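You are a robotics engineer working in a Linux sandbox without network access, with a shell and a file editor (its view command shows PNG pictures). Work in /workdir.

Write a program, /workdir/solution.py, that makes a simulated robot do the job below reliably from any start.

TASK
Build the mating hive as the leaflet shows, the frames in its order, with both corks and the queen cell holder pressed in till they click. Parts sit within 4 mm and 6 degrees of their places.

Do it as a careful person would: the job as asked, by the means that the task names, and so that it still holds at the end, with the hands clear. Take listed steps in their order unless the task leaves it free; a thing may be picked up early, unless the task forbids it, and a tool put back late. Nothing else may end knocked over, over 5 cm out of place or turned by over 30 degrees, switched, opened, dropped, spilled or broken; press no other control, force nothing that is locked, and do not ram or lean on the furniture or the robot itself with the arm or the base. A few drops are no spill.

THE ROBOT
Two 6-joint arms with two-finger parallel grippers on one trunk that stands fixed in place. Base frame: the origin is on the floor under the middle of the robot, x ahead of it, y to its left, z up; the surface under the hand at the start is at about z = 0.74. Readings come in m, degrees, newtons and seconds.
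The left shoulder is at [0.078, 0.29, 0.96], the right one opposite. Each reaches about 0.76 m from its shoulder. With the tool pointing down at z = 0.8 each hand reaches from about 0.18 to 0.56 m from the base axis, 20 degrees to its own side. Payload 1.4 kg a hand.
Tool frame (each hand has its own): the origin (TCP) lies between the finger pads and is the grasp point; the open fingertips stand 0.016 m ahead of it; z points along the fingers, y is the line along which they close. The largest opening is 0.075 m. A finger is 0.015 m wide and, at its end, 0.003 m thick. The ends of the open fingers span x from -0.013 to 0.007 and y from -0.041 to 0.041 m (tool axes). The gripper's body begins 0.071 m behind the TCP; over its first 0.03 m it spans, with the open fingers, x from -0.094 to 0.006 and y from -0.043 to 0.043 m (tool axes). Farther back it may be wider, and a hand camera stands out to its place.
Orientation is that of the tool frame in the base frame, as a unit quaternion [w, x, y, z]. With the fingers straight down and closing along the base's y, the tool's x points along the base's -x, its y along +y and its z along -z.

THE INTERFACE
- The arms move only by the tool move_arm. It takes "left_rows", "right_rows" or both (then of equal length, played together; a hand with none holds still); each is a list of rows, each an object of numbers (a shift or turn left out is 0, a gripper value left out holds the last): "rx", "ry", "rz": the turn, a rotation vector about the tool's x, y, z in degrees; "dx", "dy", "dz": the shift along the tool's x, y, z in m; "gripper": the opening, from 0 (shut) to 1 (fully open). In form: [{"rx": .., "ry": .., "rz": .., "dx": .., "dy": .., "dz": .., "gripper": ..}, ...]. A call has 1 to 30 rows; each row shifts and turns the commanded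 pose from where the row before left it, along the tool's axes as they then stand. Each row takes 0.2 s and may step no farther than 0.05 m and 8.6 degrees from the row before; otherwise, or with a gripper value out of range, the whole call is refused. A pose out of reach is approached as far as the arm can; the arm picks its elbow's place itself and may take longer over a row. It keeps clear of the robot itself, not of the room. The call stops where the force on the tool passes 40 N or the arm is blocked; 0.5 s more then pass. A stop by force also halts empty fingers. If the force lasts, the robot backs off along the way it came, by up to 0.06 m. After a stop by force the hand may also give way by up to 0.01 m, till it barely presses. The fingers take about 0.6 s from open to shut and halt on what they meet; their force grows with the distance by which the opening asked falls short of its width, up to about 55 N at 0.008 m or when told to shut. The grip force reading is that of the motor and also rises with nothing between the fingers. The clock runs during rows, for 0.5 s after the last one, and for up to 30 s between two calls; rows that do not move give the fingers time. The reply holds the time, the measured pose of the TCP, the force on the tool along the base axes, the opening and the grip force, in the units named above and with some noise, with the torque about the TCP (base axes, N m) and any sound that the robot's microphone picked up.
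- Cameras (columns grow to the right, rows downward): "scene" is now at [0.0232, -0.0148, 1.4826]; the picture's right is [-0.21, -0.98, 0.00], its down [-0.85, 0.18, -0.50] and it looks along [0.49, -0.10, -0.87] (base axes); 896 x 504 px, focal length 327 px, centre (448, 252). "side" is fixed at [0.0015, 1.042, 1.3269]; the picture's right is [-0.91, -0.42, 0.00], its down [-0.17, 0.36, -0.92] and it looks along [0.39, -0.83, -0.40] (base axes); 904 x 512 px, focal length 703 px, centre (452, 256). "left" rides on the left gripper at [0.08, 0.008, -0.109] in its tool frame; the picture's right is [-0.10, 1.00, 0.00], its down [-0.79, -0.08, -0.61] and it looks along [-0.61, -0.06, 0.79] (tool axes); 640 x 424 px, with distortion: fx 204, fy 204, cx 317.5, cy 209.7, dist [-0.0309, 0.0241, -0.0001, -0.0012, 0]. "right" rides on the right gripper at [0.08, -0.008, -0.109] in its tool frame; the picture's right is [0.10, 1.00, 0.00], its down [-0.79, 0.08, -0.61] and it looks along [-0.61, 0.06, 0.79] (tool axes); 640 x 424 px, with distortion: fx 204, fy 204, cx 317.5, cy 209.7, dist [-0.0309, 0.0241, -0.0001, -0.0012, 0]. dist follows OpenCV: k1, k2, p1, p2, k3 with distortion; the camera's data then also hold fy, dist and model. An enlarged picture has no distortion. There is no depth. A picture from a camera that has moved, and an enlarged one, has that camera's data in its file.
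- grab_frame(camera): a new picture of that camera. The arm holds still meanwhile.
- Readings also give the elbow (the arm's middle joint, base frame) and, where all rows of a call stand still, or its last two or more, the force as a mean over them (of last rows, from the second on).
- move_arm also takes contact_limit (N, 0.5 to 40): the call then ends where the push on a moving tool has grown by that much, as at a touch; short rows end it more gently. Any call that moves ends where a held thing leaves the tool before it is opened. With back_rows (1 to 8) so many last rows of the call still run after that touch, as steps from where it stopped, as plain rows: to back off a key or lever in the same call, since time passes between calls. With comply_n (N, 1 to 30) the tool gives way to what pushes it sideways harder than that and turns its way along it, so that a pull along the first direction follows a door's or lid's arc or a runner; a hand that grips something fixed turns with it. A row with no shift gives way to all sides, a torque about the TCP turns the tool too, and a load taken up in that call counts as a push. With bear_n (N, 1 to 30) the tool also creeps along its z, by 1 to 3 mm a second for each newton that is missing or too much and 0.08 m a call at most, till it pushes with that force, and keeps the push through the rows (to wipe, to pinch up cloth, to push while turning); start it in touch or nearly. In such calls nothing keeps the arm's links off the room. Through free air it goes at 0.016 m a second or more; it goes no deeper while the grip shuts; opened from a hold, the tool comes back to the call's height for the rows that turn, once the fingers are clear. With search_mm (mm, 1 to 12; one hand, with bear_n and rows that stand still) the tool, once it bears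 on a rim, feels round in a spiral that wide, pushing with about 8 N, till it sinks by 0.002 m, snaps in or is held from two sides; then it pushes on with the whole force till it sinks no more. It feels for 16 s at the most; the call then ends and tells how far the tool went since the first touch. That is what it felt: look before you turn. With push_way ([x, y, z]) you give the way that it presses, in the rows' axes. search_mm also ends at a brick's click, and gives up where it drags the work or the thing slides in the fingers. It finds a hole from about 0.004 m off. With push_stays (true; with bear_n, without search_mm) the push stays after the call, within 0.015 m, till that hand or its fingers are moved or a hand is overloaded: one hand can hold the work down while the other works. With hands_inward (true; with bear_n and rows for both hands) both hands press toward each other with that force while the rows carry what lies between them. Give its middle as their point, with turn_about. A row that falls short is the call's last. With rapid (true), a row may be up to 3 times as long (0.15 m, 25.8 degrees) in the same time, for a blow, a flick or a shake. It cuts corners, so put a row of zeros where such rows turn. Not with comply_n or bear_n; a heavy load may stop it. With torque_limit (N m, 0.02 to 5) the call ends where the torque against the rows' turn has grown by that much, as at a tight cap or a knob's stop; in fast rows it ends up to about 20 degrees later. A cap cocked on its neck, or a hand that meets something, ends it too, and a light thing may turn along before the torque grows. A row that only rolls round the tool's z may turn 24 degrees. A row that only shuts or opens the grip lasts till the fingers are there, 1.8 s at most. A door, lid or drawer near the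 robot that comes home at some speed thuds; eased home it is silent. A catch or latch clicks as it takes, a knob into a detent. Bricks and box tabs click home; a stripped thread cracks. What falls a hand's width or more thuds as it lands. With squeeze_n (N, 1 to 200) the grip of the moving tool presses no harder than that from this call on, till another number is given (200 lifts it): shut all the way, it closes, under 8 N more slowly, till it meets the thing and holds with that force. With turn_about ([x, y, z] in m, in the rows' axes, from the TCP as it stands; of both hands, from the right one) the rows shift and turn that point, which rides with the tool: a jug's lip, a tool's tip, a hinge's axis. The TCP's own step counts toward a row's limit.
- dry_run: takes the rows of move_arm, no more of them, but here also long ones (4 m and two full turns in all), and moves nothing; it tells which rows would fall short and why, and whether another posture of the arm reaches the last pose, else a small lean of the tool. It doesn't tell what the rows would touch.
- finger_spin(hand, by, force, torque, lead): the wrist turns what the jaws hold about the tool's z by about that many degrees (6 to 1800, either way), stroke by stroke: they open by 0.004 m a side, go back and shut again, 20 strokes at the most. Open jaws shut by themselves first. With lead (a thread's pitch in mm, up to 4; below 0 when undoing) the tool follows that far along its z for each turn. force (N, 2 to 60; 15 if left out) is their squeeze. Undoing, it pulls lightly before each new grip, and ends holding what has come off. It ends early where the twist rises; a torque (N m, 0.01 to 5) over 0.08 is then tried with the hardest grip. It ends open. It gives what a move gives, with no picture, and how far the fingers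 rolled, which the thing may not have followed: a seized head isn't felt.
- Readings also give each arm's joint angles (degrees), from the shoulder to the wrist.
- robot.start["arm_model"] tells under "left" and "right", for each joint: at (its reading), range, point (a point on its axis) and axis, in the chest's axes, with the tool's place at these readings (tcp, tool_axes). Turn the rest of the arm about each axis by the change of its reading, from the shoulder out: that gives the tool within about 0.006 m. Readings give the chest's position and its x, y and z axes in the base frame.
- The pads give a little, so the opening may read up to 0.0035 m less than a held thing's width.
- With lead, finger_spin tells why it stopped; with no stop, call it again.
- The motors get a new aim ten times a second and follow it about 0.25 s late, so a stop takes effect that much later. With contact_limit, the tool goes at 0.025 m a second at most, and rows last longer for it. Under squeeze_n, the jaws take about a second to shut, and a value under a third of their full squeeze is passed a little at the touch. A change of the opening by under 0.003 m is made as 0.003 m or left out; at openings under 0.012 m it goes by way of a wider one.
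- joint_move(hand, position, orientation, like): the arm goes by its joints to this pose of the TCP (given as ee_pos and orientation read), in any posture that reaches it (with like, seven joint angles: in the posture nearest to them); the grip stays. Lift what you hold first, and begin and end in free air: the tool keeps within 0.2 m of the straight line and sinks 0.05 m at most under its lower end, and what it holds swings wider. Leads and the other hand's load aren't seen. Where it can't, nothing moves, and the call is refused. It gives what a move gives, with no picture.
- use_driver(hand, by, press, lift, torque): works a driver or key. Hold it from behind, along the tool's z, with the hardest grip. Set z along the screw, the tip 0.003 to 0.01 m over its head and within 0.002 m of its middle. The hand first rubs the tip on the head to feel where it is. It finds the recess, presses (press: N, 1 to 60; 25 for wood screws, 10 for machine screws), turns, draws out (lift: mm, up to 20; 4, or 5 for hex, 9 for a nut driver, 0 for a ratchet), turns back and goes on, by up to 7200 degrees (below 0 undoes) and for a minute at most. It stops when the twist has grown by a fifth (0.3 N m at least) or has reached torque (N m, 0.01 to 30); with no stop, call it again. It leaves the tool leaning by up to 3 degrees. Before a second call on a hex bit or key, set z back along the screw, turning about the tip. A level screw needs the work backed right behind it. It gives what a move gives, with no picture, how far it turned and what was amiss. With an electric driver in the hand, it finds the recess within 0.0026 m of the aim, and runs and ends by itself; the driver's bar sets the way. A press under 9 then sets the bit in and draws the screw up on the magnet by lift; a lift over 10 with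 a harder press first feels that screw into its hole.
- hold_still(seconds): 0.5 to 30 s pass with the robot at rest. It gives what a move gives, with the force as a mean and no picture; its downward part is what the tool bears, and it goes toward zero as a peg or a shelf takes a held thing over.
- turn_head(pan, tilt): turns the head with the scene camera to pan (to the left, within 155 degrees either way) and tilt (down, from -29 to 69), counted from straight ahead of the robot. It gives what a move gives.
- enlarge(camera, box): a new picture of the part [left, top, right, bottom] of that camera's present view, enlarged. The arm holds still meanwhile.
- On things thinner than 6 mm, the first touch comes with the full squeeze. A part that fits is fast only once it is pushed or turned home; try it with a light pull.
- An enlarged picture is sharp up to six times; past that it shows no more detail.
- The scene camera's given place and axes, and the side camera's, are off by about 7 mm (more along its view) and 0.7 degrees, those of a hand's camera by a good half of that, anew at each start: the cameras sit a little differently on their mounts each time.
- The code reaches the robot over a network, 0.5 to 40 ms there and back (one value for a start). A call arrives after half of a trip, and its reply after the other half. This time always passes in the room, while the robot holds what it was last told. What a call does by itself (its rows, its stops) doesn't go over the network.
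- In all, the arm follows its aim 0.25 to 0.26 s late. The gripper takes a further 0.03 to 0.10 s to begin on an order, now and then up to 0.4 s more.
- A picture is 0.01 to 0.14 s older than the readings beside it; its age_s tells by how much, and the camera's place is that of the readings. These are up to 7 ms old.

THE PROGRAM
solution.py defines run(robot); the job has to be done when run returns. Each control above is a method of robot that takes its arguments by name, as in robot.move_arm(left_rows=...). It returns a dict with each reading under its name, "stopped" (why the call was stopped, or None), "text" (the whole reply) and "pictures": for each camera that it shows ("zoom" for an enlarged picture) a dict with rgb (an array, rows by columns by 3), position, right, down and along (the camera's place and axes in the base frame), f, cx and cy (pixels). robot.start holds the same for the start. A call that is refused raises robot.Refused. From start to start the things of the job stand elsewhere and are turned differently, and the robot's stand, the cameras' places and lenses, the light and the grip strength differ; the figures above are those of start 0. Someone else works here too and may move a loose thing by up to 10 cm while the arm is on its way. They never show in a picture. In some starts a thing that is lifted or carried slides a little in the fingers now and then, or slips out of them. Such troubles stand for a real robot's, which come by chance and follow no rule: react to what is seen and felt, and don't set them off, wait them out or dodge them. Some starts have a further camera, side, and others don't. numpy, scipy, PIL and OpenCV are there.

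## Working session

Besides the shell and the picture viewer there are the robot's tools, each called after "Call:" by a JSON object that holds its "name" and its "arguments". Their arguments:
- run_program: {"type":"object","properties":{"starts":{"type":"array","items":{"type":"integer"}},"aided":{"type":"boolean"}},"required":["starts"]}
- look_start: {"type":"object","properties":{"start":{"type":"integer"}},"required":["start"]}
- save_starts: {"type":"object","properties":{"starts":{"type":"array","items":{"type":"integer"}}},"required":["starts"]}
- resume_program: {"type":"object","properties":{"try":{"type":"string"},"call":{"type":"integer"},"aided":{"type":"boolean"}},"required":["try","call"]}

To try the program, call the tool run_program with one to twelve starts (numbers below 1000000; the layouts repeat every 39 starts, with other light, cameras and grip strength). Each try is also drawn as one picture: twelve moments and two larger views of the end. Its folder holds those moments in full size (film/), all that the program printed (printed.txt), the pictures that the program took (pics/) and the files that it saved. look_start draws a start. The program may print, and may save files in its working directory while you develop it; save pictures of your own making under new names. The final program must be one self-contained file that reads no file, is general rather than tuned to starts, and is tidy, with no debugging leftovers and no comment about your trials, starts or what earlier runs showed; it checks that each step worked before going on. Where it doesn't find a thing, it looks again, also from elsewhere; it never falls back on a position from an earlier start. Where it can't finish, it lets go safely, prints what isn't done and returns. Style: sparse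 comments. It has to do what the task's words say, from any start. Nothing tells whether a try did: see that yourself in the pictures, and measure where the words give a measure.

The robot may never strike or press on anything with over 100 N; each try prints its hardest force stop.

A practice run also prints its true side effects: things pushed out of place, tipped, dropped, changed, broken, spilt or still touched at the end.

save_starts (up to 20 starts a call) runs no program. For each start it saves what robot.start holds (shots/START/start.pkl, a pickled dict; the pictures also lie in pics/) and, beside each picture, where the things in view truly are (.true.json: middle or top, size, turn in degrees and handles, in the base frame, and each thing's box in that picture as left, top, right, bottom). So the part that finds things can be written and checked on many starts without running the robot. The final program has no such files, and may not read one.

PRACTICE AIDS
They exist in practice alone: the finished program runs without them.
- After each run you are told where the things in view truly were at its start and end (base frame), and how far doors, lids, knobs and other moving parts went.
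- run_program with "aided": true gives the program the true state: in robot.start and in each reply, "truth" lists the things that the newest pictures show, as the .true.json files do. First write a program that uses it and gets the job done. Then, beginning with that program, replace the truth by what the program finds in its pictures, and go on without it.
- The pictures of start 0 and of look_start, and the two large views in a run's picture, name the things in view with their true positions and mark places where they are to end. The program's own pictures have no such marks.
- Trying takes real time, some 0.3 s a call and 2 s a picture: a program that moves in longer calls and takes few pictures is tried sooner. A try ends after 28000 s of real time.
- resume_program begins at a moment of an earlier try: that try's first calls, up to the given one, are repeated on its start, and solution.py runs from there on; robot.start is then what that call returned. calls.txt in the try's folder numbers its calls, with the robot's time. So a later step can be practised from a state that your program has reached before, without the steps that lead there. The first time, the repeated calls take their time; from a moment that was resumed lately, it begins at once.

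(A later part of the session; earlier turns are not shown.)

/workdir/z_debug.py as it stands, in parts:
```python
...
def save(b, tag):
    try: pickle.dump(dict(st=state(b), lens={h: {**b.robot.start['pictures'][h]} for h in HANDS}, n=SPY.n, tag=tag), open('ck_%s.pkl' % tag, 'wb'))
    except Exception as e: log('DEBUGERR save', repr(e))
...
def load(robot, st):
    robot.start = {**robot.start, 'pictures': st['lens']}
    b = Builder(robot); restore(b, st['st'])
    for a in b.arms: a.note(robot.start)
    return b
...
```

Call:
{"name": "run_program", "arguments": {"starts": [200,201,202,203,204,205,206,207,208,209,210,211]}}

```text
start 200: the program ran to its end; ended at 1857 s after 832 calls; force stops 0; side effects: none; picture: runs/030_start200/film.png
truly, at the start (base frame, m): side wall middle [0.563, 0.022, 0.794], turned -85.0 degrees; side wall middle [0.61, 0.026, 0.794], turned -85.0 degrees; entrance wall middle [0.514, -0.045, 0.794], turned -85.0 degrees; entrance slide middle [0.366, -0.405, 0.744], turned 178.0 degrees; vent wall middle [0.504, 0.079, 0.794], turned -85.0 degrees; vent slide middle [0.268, -0.361, 0.744], turned -78.0 degrees; frame feeder middle [0.243, -0.043, 0.78], turned -9.0 degrees; honey frame middle [0.348, 0.129, 0.792], turned -87.0 degrees; dark comb frame middle [0.358, -0.051, 0.792], turned -87.0 degrees; dark comb frame middle [0.344, 0.2, 0.792], turned -87.0 degrees; dark comb frame middle [0.352, 0.057, 0.792], turned -87.0 degrees; honey frame middle [0.356, -0.015, 0.792], turned -87.0 degrees; wax sheet frame middle [0.346, 0.164, 0.792], turned -87.0 degrees; dummy board middle [0.35, 0.093, 0.792], turned -87.0 degrees; crown board middle [0.384, -0.614, 0.753], turned -80.0 degrees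; hive roof middle [0.649, -0.726, 0.776], turned 48.0 degrees
truly, at the end (base frame, m): side wall middle [0.548, -0.289, 0.81], turned -90.0 degrees; side wall middle [0.434, -0.289, 0.81], turned -90.0 degrees; entrance wall middle [0.491, -0.418, 0.81], turned 0.0 degrees; entrance slide middle [0.491, -0.431, 0.794], turned 0.0 degrees; vent wall middle [0.491, -0.162, 0.81], turned 180.0 degrees; vent slide middle [0.491, -0.149, 0.794], turned 180.0 degrees; frame feeder middle [0.49, -0.191, 0.816], turned -90.0 degrees; honey frame middle [0.492, -0.331, 0.816], turned -90.0 degrees; dark comb frame middle [0.491, -0.247, 0.816], turned -90.0 degrees; dark comb frame middle [0.49, -0.303, 0.816], turned 90.0 degrees; dark comb frame middle [0.49, -0.275, 0.816], turned -90.0 degrees; honey frame middle [0.492, -0.219, 0.816], turned -90.0 degrees; wax sheet frame middle [0.49, -0.359, 0.816], turned -91.0 degrees; dummy board middle [0.491, -0.387, 0.816], turned -90.0 degrees; crown board middle [0.492, -0.289, 0.869], turned -90.0 degrees; hive roof middle [0.489, -0.29, 0.894], turned 90.0 degrees

start 201: the program ran to its end; ended at 2324 s after 980 calls; force stops 0; side effects: none; picture: runs/030_start201/film.png
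truly, at the start (base frame, m): side wall middle [0.622, 0.108, 0.794], turned -102.0 degrees; side wall middle [0.669, 0.099, 0.794], turned -102.0 degrees; entrance wall middle [0.556, 0.059, 0.794], turned -102.0 degrees; entrance slide middle [0.4, -0.387, 0.744], turned 164.0 degrees; vent wall middle [0.582, 0.18, 0.794], turned -102.0 degrees; vent slide middle [0.37, -0.21, 0.744], turned -179.0 degrees; frame feeder middle [0.432, 0.097, 0.792], turned -84.0 degrees; honey frame middle [0.42, 0.204, 0.792], turned -84.0 degrees; dark comb frame middle [0.44, 0.025, 0.792], turned -84.0 degrees; dark comb frame middle [0.412, 0.276, 0.792], turned -84.0 degrees; dark comb frame middle [0.428, 0.133, 0.792], turned -84.0 degrees; honey frame middle [0.436, 0.061, 0.792], turned -84.0 degrees; wax sheet frame middle [0.416, 0.24, 0.792], turned -84.0 degrees; dummy board middle [0.424, 0.168, 0.792], turned -84.0 degrees; crown board middle [0.423, -0.566, 0.753], turned -82.0 degrees; hive roof middle [0.638, -0.573, 0.776], turned -92.0 degrees
truly, at the end (base frame, m): side wall middle [0.502, -0.189, 0.81], turned -92.0 degrees; side wall middle [0.616, -0.194, 0.81], turned 88.0 degrees; entrance wall middle [0.552, -0.32, 0.81], turned -2.0 degrees; entrance slide middle [0.551, -0.333, 0.794], turned -2.0 degrees; vent wall middle [0.563, -0.064, 0.81], turned 178.0 degrees; vent slide middle [0.563, -0.051, 0.794], turned 178.0 degrees; frame feeder middle [0.564, -0.094, 0.816], turned -93.0 degrees; honey frame middle [0.558, -0.233, 0.816], turned 87.0 degrees; dark comb frame middle [0.562, -0.149, 0.816], turned -93.0 degrees; dark comb frame middle [0.559, -0.206, 0.816], turned 87.0 degrees; dark comb frame middle [0.56, -0.177, 0.816],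 turned -93.0 degrees; honey frame middle [0.563, -0.121, 0.816], turned -93.0 degrees; wax sheet frame middle [0.556, -0.262, 0.816], turned 87.0 degrees; dummy board middle [0.554, -0.289, 0.816], turned -93.0 degrees; crown board middle [0.56, -0.192, 0.869], turned -92.0 degrees; hive roof middle [0.559, -0.192, 0.894], turned 88.0 degrees

start 202: the program ran to its end; ended at 1930 s after 853 calls; force stops 0; side effects: none; picture: runs/030_start202/film.png
truly, at the start (base frame, m): side wall middle [0.568, 0.146, 0.794], turned -95.0 degrees; side wall middle [0.615, 0.142, 0.794], turned -95.0 degrees; entrance wall middle [0.509, 0.089, 0.794], turned -95.0 degrees; entrance slide middle [0.406, -0.085, 0.755], turned -103.0 degrees; vent wall middle [0.519, 0.212, 0.794], turned -95.0 degrees; vent slide middle [0.648, -0.137, 0.744], turned -80.0 degrees; frame feeder middle [0.317, 0.096, 0.792], turned -88.0 degrees; honey frame middle [0.314, 0.204, 0.792], turned -88.0 degrees; dark comb frame middle [0.319, 0.025, 0.792], turned -88.0 degrees; dark comb frame middle [0.312, 0.276, 0.792], turned -88.0 degrees; dark comb frame middle [0.316, 0.132, 0.792], turned -88.0 degrees; honey frame middle [0.318, 0.06, 0.792], turned -88.0 degrees; wax sheet frame middle [0.313, 0.24, 0.792], turned -88.0 degrees; dummy board middle [0.315, 0.168, 0.792], turned -88.0 degrees; crown board middle [0.343, -0.492, 0.753], turned -94.0 degrees; hive roof middle [0.557, -0.518, 0.776], turned -95.0 degrees
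truly, at the end (base frame, m): side wall middle [0.548, -0.141, 0.81], turned -90.0 degrees; side wall middle [0.434, -0.14, 0.81], turned -90.0 degrees; entrance wall middle [0.491, -0.268, 0.81], turned 0.0 degrees; entrance slide middle [0.491, -0.281, 0.794], turned 0.0 degrees; vent wall middle [0.49, -0.011, 0.81], turned 180.0 degrees; vent slide middle [0.49, 0.002, 0.794], turned 180.0 degrees; frame feeder middle [0.492, -0.042, 0.816], turned -90.0 degrees; honey frame middle [0.492, -0.183, 0.816], turned 90.0 degrees; dark comb frame middle [0.49, -0.099, 0.816], turned -90.0 degrees; dark comb frame middle [0.491, -0.155, 0.816], turned 90.0 degrees; dark comb frame middle [0.491, -0.126, 0.816], turned -90.0 degrees; honey frame middle [0.492, -0.07, 0.816], turned -90.0 degrees; wax sheet frame middle [0.492, -0.211, 0.816], turned -90.0 degrees; dummy board middle [0.492, -0.239, 0.816], turned -90.0 degrees; crown board middle [0.491, -0.141, 0.869], turned -90.0 degrees; hive roof middle [0.491, -0.14, 0.894], turned 90.0 degrees

start 203: the program ran to its end; ended at 1945 s after 835 calls; force stops 0; side effects: none; picture: runs/030_start203/film.png
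truly, at the start (base frame, m): side wall middle [0.501, 0.172, 0.794], turned -82.0 degrees; side wall middle [0.548, 0.179, 0.794], turned -82.0 degrees; entrance wall middle [0.457, 0.102, 0.794], turned -82.0 degrees; entrance slide middle [0.212, -0.118, 0.744], turned -175.0 degrees; vent wall middle [0.439, 0.225, 0.794], turned -82.0 degrees; vent slide middle [0.567, -0.167, 0.744], turned 68.0 degrees; frame feeder middle [0.243, -0.007, 0.78], turned -89.0 degrees; honey frame middle [0.251, 0.245, 0.792], turned -89.0 degrees; dark comb frame middle [0.253, 0.065, 0.792], turned -89.0 degrees; dark comb frame middle [0.25, 0.317, 0.792], turned -89.0 degrees; dark comb frame middle [0.252, 0.173, 0.792], turned -89.0 degrees; honey frame middle [0.253, 0.101, 0.792], turned -89.0 degrees; wax sheet frame middle [0.25, 0.281, 0.792], turned -89.0 degrees; dummy board middle [0.251, 0.209, 0.792], turned -89.0 degrees; crown board middle [0.286, -0.506, 0.753], turned -76.0 degrees; hive roof middle [0.506, -0.492, 0.776], turned -78.0 degrees
truly, at the end (base frame, m): side wall middle [0.498, -0.14, 0.81], turned -90.0 degrees; side wall middle [0.384, -0.14, 0.81], turned -90.0 degrees; entrance wall middle [0.441, -0.269, 0.81], turned 0.0 degrees; entrance slide middle [0.44, -0.282, 0.795], turned 0.0 degrees; vent wall middle [0.44, -0.011, 0.81], turned -180.0 degrees; vent slide middle [0.44, 0.002, 0.794], turned -180.0 degrees; frame feeder middle [0.441, -0.042, 0.816], turned -90.0 degrees; honey frame middle [0.442, -0.182, 0.816], turned -90.0 degrees; dark comb frame middle [0.441, -0.098, 0.816], turned -90.0 degrees; dark comb frame middle [0.442, -0.154, 0.816], turned -90.0 degrees; dark comb frame middle [0.441, -0.126, 0.816],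 turned -90.0 degrees; honey frame middle [0.442, -0.07, 0.816], turned -90.0 degrees; wax sheet frame middle [0.442, -0.21, 0.816], turned -90.0 degrees; dummy board middle [0.442, -0.238, 0.816], turned 89.0 degrees; crown board middle [0.441, -0.14, 0.869], turned -90.0 degrees; hive roof middle [0.44, -0.139, 0.894], turned -90.0 degrees

start 204: the program ran to its end; ended at 1962 s after 855 calls; force stops 0; side effects: none; picture: runs/030_start204/film.png
truly, at the start (base frame, m): side wall middle [0.627, 0.099, 0.794], turned -81.0 degrees; side wall middle [0.674, 0.106, 0.794], turned -81.0 degrees; entrance wall middle [0.583, 0.029, 0.794], turned -81.0 degrees; entrance slide middle [0.385, -0.355, 0.744], turned 115.0 degrees; vent wall middle [0.564, 0.152, 0.794], turned -81.0 degrees; vent slide middle [0.345, -0.017, 0.744], turned -148.0 degrees; frame feeder middle [0.451, 0.076, 0.792], turned -90.0 degrees; honey frame middle [0.451, 0.184, 0.792], turned -90.0 degrees; dark comb frame middle [0.452, 0.004, 0.792], turned -90.0 degrees; dark comb frame middle [0.451, 0.256, 0.792], turned -90.0 degrees; dark comb frame middle [0.451, 0.112, 0.792], turned -90.0 degrees; honey frame middle [0.451, 0.04, 0.792], turned -90.0 degrees; wax sheet frame middle [0.451, 0.22, 0.792], turned -90.0 degrees; dummy board middle [0.451, 0.148, 0.792], turned -90.0 degrees; crown board middle [0.49, -0.553, 0.753], turned -76.0 degrees; hive roof middle [0.697, -0.564, 0.776], turned -86.0 degrees
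truly, at the end (base frame, m): side wall middle [0.615, -0.195, 0.81], turned -92.0 degrees; side wall middle [0.501, -0.189, 0.81], turned -92.0 degrees; entrance wall middle [0.552, -0.321, 0.81], turned -2.0 degrees; entrance slide middle [0.552, -0.334, 0.794], turned -2.0 degrees; vent wall middle [0.562, -0.064, 0.81], turned 178.0 degrees; vent slide middle [0.563, -0.051, 0.794], turned 178.0 degrees; frame feeder middle [0.563, -0.094, 0.816], turned -93.0 degrees; honey frame middle [0.556, -0.234, 0.816], turned 87.0 degrees; dark comb frame middle [0.559, -0.15, 0.816], turned -93.0 degrees; dark comb frame middle [0.557, -0.206, 0.816], turned 87.0 degrees; dark comb frame middle [0.559, -0.178, 0.816], turned -93.0 degrees; honey frame middle [0.561, -0.122, 0.816], turned -93.0 degrees; wax sheet frame middle [0.554, -0.262, 0.816], turned -93.0 degrees; dummy board middle [0.555, -0.29, 0.816], turned -93.0 degrees; crown board middle [0.558, -0.192, 0.869], turned -92.0 degrees; hive roof middle [0.556, -0.192, 0.894], turned 87.0 degrees

start 205: the program ran to its end; ended at 2260 s after 995 calls; force stops 0; side effects: none; picture: runs/030_start205/film.png
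truly, at the start (base frame, m): side wall middle [0.543, 0.112, 0.794], turned -79.0 degrees; side wall middle [0.59, 0.122, 0.794], turned -79.0 degrees; entrance wall middle [0.503, 0.041, 0.794], turned -79.0 degrees; entrance slide middle [0.407, -0.37, 0.744], turned 2.0 degrees; vent wall middle [0.478, 0.162, 0.794], turned -79.0 degrees; vent slide middle [0.408, -0.188, 0.747], turned 136.0 degrees; frame feeder middle [0.527, 0.286, 0.78], turned 84.0 degrees; honey frame middle [0.361, 0.192, 0.792], turned -91.0 degrees; dark comb frame middle [0.358, 0.012, 0.792], turned -91.0 degrees; dark comb frame middle [0.362, 0.264, 0.792], turned -91.0 degrees; dark comb frame middle [0.36, 0.12, 0.792], turned -91.0 degrees; honey frame middle [0.358, 0.048, 0.792], turned -91.0 degrees; wax sheet frame middle [0.362, 0.228, 0.792], turned -91.0 degrees; dummy board middle [0.36, 0.156, 0.792], turned -91.0 degrees; crown board middle [0.357, -0.577, 0.753], turned -92.0 degrees; hive roof middle [0.538, -0.575, 0.776], turned -90.0 degrees
truly, at the end (base frame, m): side wall middle [0.563, -0.188, 0.81], turned -90.0 degrees; side wall middle [0.449, -0.187, 0.81], turned -90.0 degrees; entrance wall middle [0.507, -0.317, 0.81], turned 0.0 degrees; entrance slide middle [0.507, -0.33, 0.794], turned 0.0 degrees; vent wall middle [0.506, -0.06, 0.81], turned 180.0 degrees; vent slide middle [0.505, -0.047, 0.794], turned 180.0 degrees; frame feeder middle [0.505, -0.09, 0.816], turned 90.0 degrees; honey frame middle [0.505, -0.23, 0.816], turned -91.0 degrees; dark comb frame middle [0.507, -0.145, 0.816], turned -90.0 degrees; dark comb frame middle [0.508, -0.202, 0.816], turned 90.0 degrees; dark comb frame middle [0.507, -0.173, 0.816], turned -90.0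 degrees; honey frame middle [0.507, -0.117, 0.816], turned -90.0 degrees; wax sheet frame middle [0.505, -0.258, 0.816], turned -90.0 degrees; dummy board middle [0.506, -0.286, 0.816], turned -91.0 degrees; crown board middle [0.507, -0.19, 0.869], turned -90.0 degrees; hive roof middle [0.505, -0.188, 0.894], turned 90.0 degrees

start 206: the program ran to its end; ended at 2004 s after 851 calls; force stops 0; side effects: none; picture: runs/030_start206/film.png
truly, at the start (base frame, m): side wall middle [0.495, 0.241, 0.794], turned -92.0 degrees; side wall middle [0.543, 0.239, 0.794], turned -92.0 degrees; entrance wall middle [0.439, 0.181, 0.794], turned -92.0 degrees; entrance slide middle [0.278, 0.035, 0.751], turned -101.0 degrees; vent wall middle [0.443, 0.304, 0.794], turned -92.0 degrees; vent slide middle [0.286, -0.24, 0.744], turned 93.0 degrees; frame feeder middle [0.191, 0.212, 0.78], turned 2.0 degrees; honey frame middle [0.303, 0.287, 0.792], turned -94.0 degrees; dark comb frame middle [0.29, 0.107, 0.792], turned -94.0 degrees; dark comb frame middle [0.309, 0.359, 0.792], turned -94.0 degrees; dark comb frame middle [0.298, 0.215, 0.792], turned -94.0 degrees; honey frame middle [0.293, 0.143, 0.792], turned -94.0 degrees; wax sheet frame middle [0.306, 0.323, 0.792], turned -94.0 degrees; dummy board middle [0.301, 0.251, 0.792], turned -94.0 degrees; crown board middle [0.291, -0.453, 0.753], turned -73.0 degrees; hive roof middle [0.506, -0.448, 0.776], turned 86.0 degrees
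truly, at the end (base frame, m): side wall middle [0.497, -0.092, 0.81], turned -90.0 degrees; side wall middle [0.383, -0.092, 0.81], turned -90.0 degrees; entrance wall middle [0.441, -0.218, 0.81], turned 0.0 degrees; entrance slide middle [0.44, -0.232, 0.794], turned 0.0 degrees; vent wall middle [0.44, 0.038, 0.81], turned 180.0 degrees; vent slide middle [0.44, 0.051, 0.794], turned 180.0 degrees; frame feeder middle [0.441, 0.006, 0.816], turned -90.0 degrees; honey frame middle [0.442, -0.133, 0.816], turned 90.0 degrees; dark comb frame middle [0.441, -0.051, 0.816], turned -90.0 degrees; dark comb frame middle [0.442, -0.107, 0.816], turned -90.0 degrees; dark comb frame middle [0.441, -0.078, 0.816], turned -90.0 degrees; honey frame middle [0.441, -0.022, 0.816], turned -90.0 degrees; wax sheet frame middle [0.442, -0.161, 0.816], turned 90.0 degrees; dummy board middle [0.442, -0.189, 0.816], turned 90.0 degrees; crown board middle [0.441, -0.091, 0.869], turned -90.0 degrees; hive roof middle [0.441, -0.09, 0.894], turned -90.0 degrees

start 207: the program ran to its end; ended at 1961 s after 819 calls; force stops 0; side effects: none; picture: runs/030_start207/film.png
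truly, at the start (base frame, m): side wall middle [0.472, 0.15, 0.794], turned -89.0 degrees; side wall middle [0.52, 0.151, 0.794], turned -89.0 degrees; entrance wall middle [0.419, 0.087, 0.794], turned -89.0 degrees; entrance slide middle [0.336, -0.102, 0.744], turned -142.0 degrees; vent wall middle [0.417, 0.211, 0.794], turned -89.0 degrees; vent slide middle [0.201, -0.231, 0.744], turned 168.0 degrees; frame feeder middle [0.576, 0.243, 0.78], turned 0.0 degrees; honey frame middle [0.299, 0.244, 0.792], turned -88.0 degrees; dark comb frame middle [0.306, 0.064, 0.792], turned -88.0 degrees; dark comb frame middle [0.297, 0.316, 0.792], turned -88.0 degrees; dark comb frame middle [0.302, 0.172, 0.792], turned -88.0 degrees; honey frame middle [0.305, 0.1, 0.792], turned -88.0 degrees; wax sheet frame middle [0.298, 0.28, 0.792], turned -88.0 degrees; dummy board middle [0.301, 0.208, 0.792], turned -88.0 degrees; crown board middle [0.288, -0.42, 0.753], turned -89.0 degrees; hive roof middle [0.464, -0.478, 0.776], turned -88.0 degrees
truly, at the end (base frame, m): side wall middle [0.462, -0.14, 0.81], turned -90.0 degrees; side wall middle [0.348, -0.141, 0.81], turned -90.0 degrees; entrance wall middle [0.405, -0.269, 0.81], turned 0.0 degrees; entrance slide middle [0.405, -0.282, 0.795], turned 0.0 degrees; vent wall middle [0.405, -0.011, 0.81], turned -180.0 degrees; vent slide middle [0.406, 0.002, 0.795], turned -180.0 degrees; frame feeder middle [0.405, -0.042, 0.816], turned 90.0 degrees; honey frame middle [0.406, -0.182, 0.816], turned -90.0 degrees; dark comb frame middle [0.405, -0.098, 0.816], turned -90.0 degrees; dark comb frame middle [0.405, -0.154, 0.816], turned -90.0 degrees; dark comb frame middle [0.406, -0.126, 0.816], turned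 -90.0 degrees; honey frame middle [0.404, -0.07, 0.816], turned -90.0 degrees; wax sheet frame middle [0.405, -0.21, 0.816], turned -90.0 degrees; dummy board middle [0.405, -0.238, 0.816], turned -90.0 degrees; crown board middle [0.405, -0.14, 0.869], turned -90.0 degrees; hive roof middle [0.405, -0.141, 0.894], turned 90.0 degrees

start 208: the program ran to its end; ended at 1676 s after 744 calls; force stops 0; side effects: none; picture: runs/030_start208/film.png
truly, at the start (base frame, m): side wall middle [0.486, 0.096, 0.794], turned -96.0 degrees; side wall middle [0.533, 0.091, 0.794], turned -96.0 degrees; entrance wall middle [0.426, 0.039, 0.794], turned -96.0 degrees; entrance slide middle [0.332, -0.248, 0.751], turned -86.0 degrees; vent wall middle [0.438, 0.163, 0.794], turned -96.0 degrees; vent slide middle [0.213, -0.338, 0.744], turned 159.0 degrees; frame feeder middle [0.302, 0.072, 0.792], turned -92.0 degrees; honey frame middle [0.306, 0.18, 0.792], turned -92.0 degrees; dark comb frame middle [0.298, 0.0, 0.792], turned -92.0 degrees; dark comb frame middle [0.309, 0.252, 0.792], turned -92.0 degrees; dark comb frame middle [0.303, 0.108, 0.792], turned -92.0 degrees; honey frame middle [0.3, 0.036, 0.792], turned -92.0 degrees; wax sheet frame middle [0.308, 0.216, 0.792], turned -92.0 degrees; dummy board middle [0.305, 0.144, 0.792], turned -92.0 degrees; crown board middle [0.25, -0.593, 0.753], turned -91.0 degrees; hive roof middle [0.461, -0.607, 0.776], turned -90.0 degrees
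truly, at the end (base frame, m): side wall middle [0.384, -0.238, 0.81], turned -90.0 degrees; side wall middle [0.498, -0.238, 0.81], turned -90.0 degrees; entrance wall middle [0.44, -0.368, 0.81], turned 0.0 degrees; entrance slide middle [0.441, -0.381, 0.794], turned 0.0 degrees; vent wall middle [0.441, -0.112, 0.81], turned -180.0 degrees; vent slide middle [0.441, -0.098, 0.794], turned -180.0 degrees; frame feeder middle [0.441, -0.14, 0.816], turned -90.0 degrees; honey frame middle [0.442, -0.281, 0.816], turned -90.0 degrees; dark comb frame middle [0.442, -0.197, 0.816], turned -90.0 degrees; dark comb frame middle [0.442, -0.253, 0.816], turned 90.0 degrees; dark comb frame middle [0.44, -0.224, 0.816], turned -90.0 degrees; honey frame middle [0.441, -0.168, 0.816], turned -90.0 degrees; wax sheet frame middle [0.441, -0.308, 0.816], turned -90.0 degrees; dummy board middle [0.442, -0.336, 0.816], turned -90.0 degrees; crown board middle [0.442, -0.239, 0.869], turned -90.0 degrees; hive roof middle [0.44, -0.24, 0.894], turned 90.0 degrees

start 209: the program ran to its end; ended at 977 s after 395 calls; force stops 1, the hardest at 40 N; side effects: none; picture: runs/030_start209/film.png
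truly, at the start (base frame, m): side wall middle [0.551, 0.106, 0.794], turned -77.0 degrees; side wall middle [0.598, 0.117, 0.794], turned -77.0 degrees; entrance wall middle [0.512, 0.034, 0.794], turned -77.0 degrees; entrance slide middle [0.39, -0.33, 0.744], turned -143.0 degrees; vent wall middle [0.485, 0.155, 0.794], turned -77.0 degrees; vent slide middle [0.263, -0.239, 0.744], turned -25.0 degrees; frame feeder middle [0.287, 0.307, 0.78], turned -83.0 degrees; honey frame middle [0.317, 0.174, 0.792], turned -87.0 degrees; dark comb frame middle [0.327, -0.006, 0.792], turned -87.0 degrees; dark comb frame middle [0.313, 0.246, 0.792], turned -87.0 degrees; dark comb frame middle [0.321, 0.102, 0.792], turned -87.0 degrees; honey frame middle [0.325, 0.03, 0.792], turned -87.0 degrees; wax sheet frame middle [0.315, 0.21, 0.792], turned -87.0 degrees; dummy board middle [0.319, 0.138, 0.792], turned -87.0 degrees; crown board middle [0.347, -0.549, 0.753], turned -75.0 degrees; hive roof middle [0.61, -0.565, 0.776], turned -69.0 degrees
truly, at the end (base frame, m): side wall middle [0.546, -0.191, 0.81], turned -90.0 degrees; side wall middle [0.433, -0.189, 0.81], turned -90.0 degrees; entrance wall middle [0.49, -0.319, 0.81], turned 0.0 degrees; entrance slide middle [0.268, -0.313, 0.744], turned 7.0 degrees; vent wall middle [0.491, -0.062, 0.81], turned 180.0 degrees; vent slide middle [0.269, -0.21, 0.744], turned 23.0 degrees; frame feeder middle [0.287, 0.307, 0.78], turned -83.0 degrees; honey frame middle [0.317, 0.174, 0.792], turned -87.0 degrees; dark comb frame middle [0.327, -0.006, 0.792], turned -87.0 degrees; dark comb frame middle [0.313, 0.246, 0.792], turned -87.0 degrees; dark comb frame middle [0.321, 0.102, 0.792], turned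 -87.0 degrees; honey frame middle [0.325, 0.03, 0.792], turned -87.0 degrees; wax sheet frame middle [0.315, 0.21, 0.792], turned -87.0 degrees; dummy board middle [0.319, 0.138, 0.792], turned -87.0 degrees; crown board middle [0.347, -0.549, 0.753], turned -75.0 degrees; hive roof middle [0.61, -0.565, 0.776], turned -69.0 degrees
Stopped: the vent slide is not where it was. Not in place: vent slide, entrance slide, feeder, honey frame, dark frame, dark frame, dark frame, honey frame, wax frame, dummy, crown board, cork, cork, holder, roof.

start 210: the program ran to its end; ended at 1987 s after 828 calls; force stops 0; side effects: none; picture: runs/030_start210/film.png
truly, at the start (base frame, m): side wall middle [0.485, 0.219, 0.794], turned -104.0 degrees; side wall middle [0.532, 0.208, 0.794], turned -104.0 degrees; entrance wall middle [0.418, 0.172, 0.794], turned -104.0 degrees; entrance slide middle [0.236, -0.14, 0.749], turned 150.0 degrees; vent wall middle [0.448, 0.293, 0.794], turned -104.0 degrees; vent slide middle [0.561, -0.019, 0.744], turned 132.0 degrees; frame feeder middle [0.243, 0.046, 0.78], turned -97.0 degrees; honey frame middle [0.283, 0.311, 0.792], turned -98.0 degrees; dark comb frame middle [0.257, 0.133, 0.792], turned -98.0 degrees; dark comb frame middle [0.293, 0.383, 0.792], turned -98.0 degrees; dark comb frame middle [0.273, 0.24, 0.792], turned -98.0 degrees; honey frame middle [0.262, 0.169, 0.792], turned -98.0 degrees; wax sheet frame middle [0.288, 0.347, 0.792], turned -98.0 degrees; dummy board middle [0.278, 0.276, 0.792], turned -98.0 degrees; crown board middle [0.303, -0.462, 0.753], turned -81.0 degrees; hive roof middle [0.562, -0.449, 0.776], turned -112.0 degrees
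truly, at the end (base frame, m): side wall middle [0.383, -0.089, 0.81], turned 90.0 degrees; side wall middle [0.497, -0.089, 0.81], turned -90.0 degrees; entrance wall middle [0.439, -0.218, 0.81], turned 0.0 degrees; entrance slide middle [0.439, -0.231, 0.795], turned 0.0 degrees; vent wall middle [0.44, 0.038, 0.81], turned 180.0 degrees; vent slide middle [0.44, 0.051, 0.794], turned 180.0 degrees; frame feeder middle [0.441, 0.008, 0.816], turned -90.0 degrees; honey frame middle [0.439, -0.132, 0.816], turned 90.0 degrees; dark comb frame middle [0.442, -0.048, 0.816], turned -90.0 degrees; dark comb frame middle [0.442, -0.104, 0.816], turned -90.0 degrees; dark comb frame middle [0.44, -0.076, 0.816], turned -90.0 degrees; honey frame middle [0.442, -0.019, 0.816], turned -90.0 degrees; wax sheet frame middle [0.441, -0.159, 0.816], turned 90.0 degrees; dummy board middle [0.441, -0.187, 0.816], turned 90.0 degrees; crown board middle [0.441, -0.091, 0.869], turned -90.0 degrees; hive roof middle [0.441, -0.088, 0.894], turned -90.0 degrees

start 211: the program ran to its end; ended at 1902 s after 819 calls; force stops 0; side effects: none; picture: runs/030_start211/film.png
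truly, at the start (base frame, m): side wall middle [0.522, 0.211, 0.794], turned -94.0 degrees; side wall middle [0.57, 0.207, 0.794], turned -94.0 degrees; entrance wall middle [0.464, 0.153, 0.794], turned -94.0 degrees; entrance slide middle [0.578, -0.206, 0.744], turned -72.0 degrees; vent wall middle [0.473, 0.277, 0.794], turned -94.0 degrees; vent slide middle [0.309, -0.297, 0.744], turned 150.0 degrees; frame feeder middle [0.239, 0.383, 0.78], turned -33.0 degrees; honey frame middle [0.29, 0.226, 0.792], turned -90.0 degrees; dark comb frame middle [0.29, 0.046, 0.792], turned -90.0 degrees; dark comb frame middle [0.29, 0.298, 0.792], turned -90.0 degrees; dark comb frame middle [0.29, 0.154, 0.792], turned -90.0 degrees; honey frame middle [0.29, 0.082, 0.792], turned -90.0 degrees; wax sheet frame middle [0.29, 0.262, 0.792], turned -90.0 degrees; dummy board middle [0.29, 0.19, 0.792], turned -90.0 degrees; crown board middle [0.293, -0.525, 0.753], turned -86.0 degrees; hive roof middle [0.562, -0.491, 0.776], turned -159.0 degrees
truly, at the end (base frame, m): side wall middle [0.497, -0.14, 0.81], turned -90.0 degrees; side wall middle [0.383, -0.14, 0.81], turned -90.0 degrees; entrance wall middle [0.44, -0.268, 0.81], turned 0.0 degrees; entrance slide middle [0.44, -0.281, 0.794], turned 0.0 degrees; vent wall middle [0.44, -0.012, 0.81], turned 180.0 degrees; vent slide middle [0.439, 0.001, 0.794], turned 180.0 degrees; frame feeder middle [0.439, -0.041, 0.816], turned -90.0 degrees; honey frame middle [0.44, -0.182, 0.816], turned 90.0 degrees; dark comb frame middle [0.44, -0.099, 0.816], turned -90.0 degrees; dark comb frame middle [0.44, -0.155, 0.816], turned -90.0 degrees; dark comb frame middle [0.441, -0.127, 0.816], turned -90.0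 degrees; honey frame middle [0.441, -0.071, 0.816], turned -90.0 degrees; wax sheet frame middle [0.44, -0.21, 0.816], turned -90.0 degrees; dummy board middle [0.439, -0.238, 0.816], turned 90.0 degrees; crown board middle [0.441, -0.139, 0.869], turned -90.0 degrees; hive roof middle [0.442, -0.138, 0.894], turned -90.0 degrees
```

```bash
cd /workdir; cp solution.py solution_030.py; cp -r src src_030; ls runs/030_start209 runs/030_start209/film; ls runs/030_start209/pics | wc -l; ls runs/030_start209/pics | tail -50 | tr '\n' ' '; cat runs/030_start209/calls.txt | awk '{printf "%s:%s:%s ", $1,$2,$4}' | cut -c1-200; for r in runs/030_*; do wc -c $r/printed.txt; done
```

```text
runs/030_start209:
calls.txt
film
film.png
pics
printed.txt
solution.py

runs/030_start209/film:
00_0s.png
01_48s.png
02_94s.png
03_126s.png
04_166s.png
05_213s.png
06_308s.png
07_391s.png
08_489s.png
09_605s.png
10_840s.png
11_977s.png
262
358_zoom.json 358_zoom.png 360_zoom.json 360_zoom.png 364_zoom.json 364_zoom.png 379_zoom.json 379_zoom.png 380_zoom.json 380_zoom.png 381_zoom.json 381_zoom.png 382_zoom.json 382_zoom.png 383_zoom.json 383_zoom.png 384_zoom.json 384_zoom.png 388_zoom.json 388_zoom.png 391_zoom.json 391_zoom.png 393_zoom.json 393_zoom.png 395_zoom.json 395_zoom.png 397_zoom.json 397_zoom.png 400_zoom.json 400_zoom.png 402_zoom.json 402_zoom.png 406_zoom.json 406_zoom.png 408_zoom.json 408_zoom.png 410_zoom.json 410_zoom.png 418_zoom.json 418_zoom.png 422_zoom.json 422_zoom.png 424_zoom.json 424_zoom.png 436_zoom.json 436_zoom.png 438_zoom.json 438_zoom.png 441_zoom.json 441_zoom.png 1:1.6:move_arm 2:3.1:move_arm 3:7.9:move_arm 4:12.6:move_arm 5:17.6:move_arm 6:22.5:move_arm 7:23.6:turn_head 8:23.6:enlarge 9:23.6:enlarge 10:23.7:enlarge 11:23.7:enlarge 12:23.7:enlarge 13:23.8:enla
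0 runs/030_start200/printed.txt
0 runs/030_start201/printed.txt
0 runs/030_start202/printed.txt
0 runs/030_start203/printed.txt
0 runs/030_start204/printed.txt
0 runs/030_start205/printed.txt
0 runs/030_start206/printed.txt
0 runs/030_start207/printed.txt
0 runs/030_start208/printed.txt
214 runs/030_start209/printed.txt
0 runs/030_start210/printed.txt
0 runs/030_start211/printed.txt
```

View /workdir/runs/030_start209/film.png

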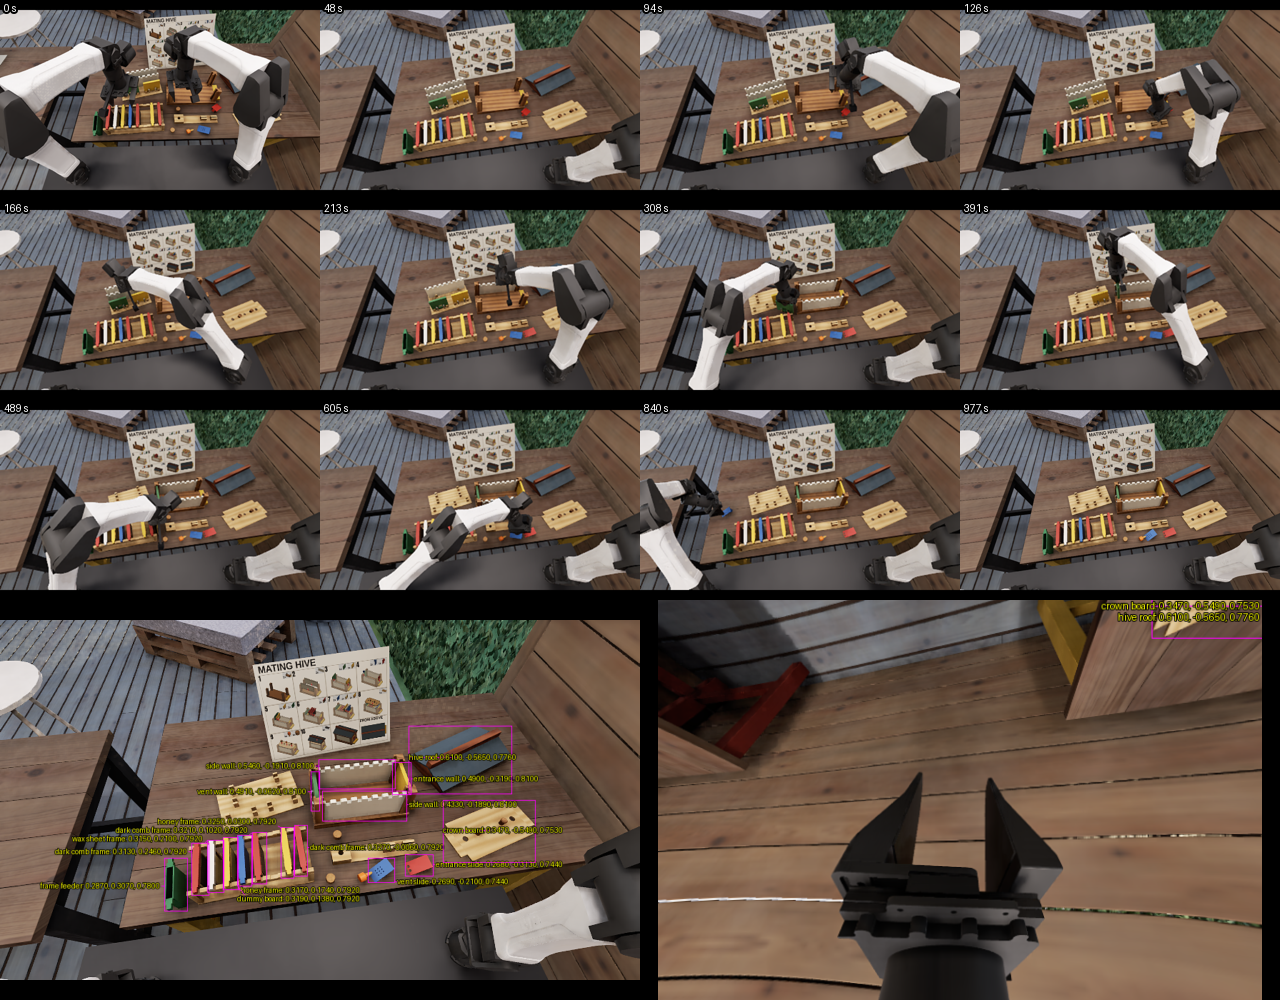

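```bash
cd /workdir && python3 - <<'E'
import glob,json
from PIL import Image,ImageDraw
r='runs/030_start209'
calls=[l.split() for l in open(r+'/calls.txt')]
en=[c for c in calls if c[3] in('enlarge',)]
pics=sorted(glob.glob(r+'/pics/*_zoom.png'),key=lambda p:int(p.split('/')[-1].split('_')[0]))
print(len(en),len(pics))
sel=[]
for c,p in zip(en,pics):
    j=json.load(open(p[:-4]+'.json'))
    if float(c[1])>555 and j['position'][2]<1.3: sel.append((c,p))
print(len(sel))
W,H,C=320,230,6
im=Image.new('RGB',(W*C,H*((len(sel)+C-1)//C)))
for k,(c,p) in enumerate(sel):
    a=Image.open(p).convert('RGB');a.thumbnail((W,H));ImageDraw.Draw(a).text((3,3),'%s %ss %s'%(c[0],c[1],p.split('/')[-1][:3]),fill='cyan');im.paste(a,(k%C*W,k//C*H))
im.save('/tmp/m.jpg',quality=88)
print(' '.join('%s:%s:%s'%(c[0],c[1],c[3][:3]) for c in calls if float(c[1])>555))
E
```

```text
127 127
39
229:556.4:mov 230:558.1:mov 231:559.2:mov 232:560.1:mov 233:561.5:mov 234:563.2:mov 235:563.2:enl 236:568.5:mov 237:573.0:mov 238:574.1:mov 239:579.9:mov 240:585.4:mov 241:590.7:mov 242:590.8:enl 243:592.6:mov 244:594.0:mov 245:594.1:enl 246:598.0:mov 247:598.1:enl 248:600.0:mov 249:600.0:enl 250:602.2:mov 251:603.3:mov 252:605.1:mov 253:610.9:mov 254:616.5:mov 255:622.0:mov 256:623.0:tur 257:623.0:enl 258:623.0:enl 259:623.1:enl 260:623.1:enl 261:623.1:enl 262:623.1:enl 263:625.9:mov 264:631.6:mov 265:636.9:mov 266:642.2:mov 267:642.2:enl 268:646.4:mov 269:646.4:enl 270:650.3:mov 271:650.4:enl 272:652.1:mov 273:652.1:enl 274:654.5:mov 275:656.2:mov 276:656.2:enl 277:661.5:mov 278:661.5:enl 279:662.6:mov 280:669.0:mov 281:675.4:mov 282:675.4:enl 283:679.9:mov 284:679.9:enl 285:681.9:mov 286:681.9:enl 287:683.9:mov 288:685.0:mov 289:686.7:mov 290:693.1:mov 291:699.4:mov 292:699.5:enl 293:701.0:mov 294:701.0:enl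 295:702.1:mov 296:708.6:mov 297:714.7:mov 298:714.7:enl 299:716.0:mov 300:717.7:mov 301:723.9:mov 302:730.0:mov 303:730.0:enl 304:731.5:mov 305:731.5:enl 306:732.6:mov 307:739.1:mov 308:745.2:mov 309:745.2:enl 310:746.6:mov 311:748.3:mov 312:754.5:mov 313:760.6:mov 314:760.6:enl 315:762.1:mov 316:762.1:enl 317:763.3:mov 318:769.7:mov 319:775.9:mov 320:775.9:enl 321:777.1:mov 322:778.9:mov 323:785.0:mov 324:791.2:mov 325:796.2:mov 326:797.7:mov 327:799.6:mov 328:800.6:mov 329:801.9:mov 330:803.6:mov 331:809.2:mov 332:814.5:mov 333:815.5:tur 334:815.5:enl 335:815.6:enl 336:815.6:enl 337:815.6:enl 338:815.6:enl 339:815.7:enl 340:824.4:mov 341:830.1:mov 342:835.5:mov 343:835.5:enl 344:839.7:mov 345:839.7:enl 346:841.6:mov 347:841.7:enl 348:842.8:mov 349:842.8:enl 350:844.0:mov 351:844.0:enl 352:845.9:mov 353:847.4:mov 354:847.4:enl 355:852.5:mov 356:852.6:enl 357:853.7:mov 358:858.5:mov 359:863.1:mov 360:863.1:enl 361:867.7:mov 362:867.7:enl 363:869.9:mov 364:869.9:enl 365:872.1:mov 366:873.0:mov 367:874.3:mov 368:876.0:mov 369:882.7:mov 370:889.0:mov 371:889.1:enl 372:896.2:mov 373:902.5:mov 374:903.2:joi 375:903.3:enl 376:906.5:mov 377:906.6:enl 378:912.2:joi 379:917.7:mov 380:923.2:mov 381:924.8:mov 382:926.7:mov 383:927.6:mov 384:928.9:mov 385:930.7:mov 386:934.7:mov 387:938.2:mov 388:938.2:enl 389:952.2:mov 390:952.2:enl 391:962.5:mov 392:965.0:mov 393:965.0:enl 394:971.3:mov 395:977.2:mov
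```

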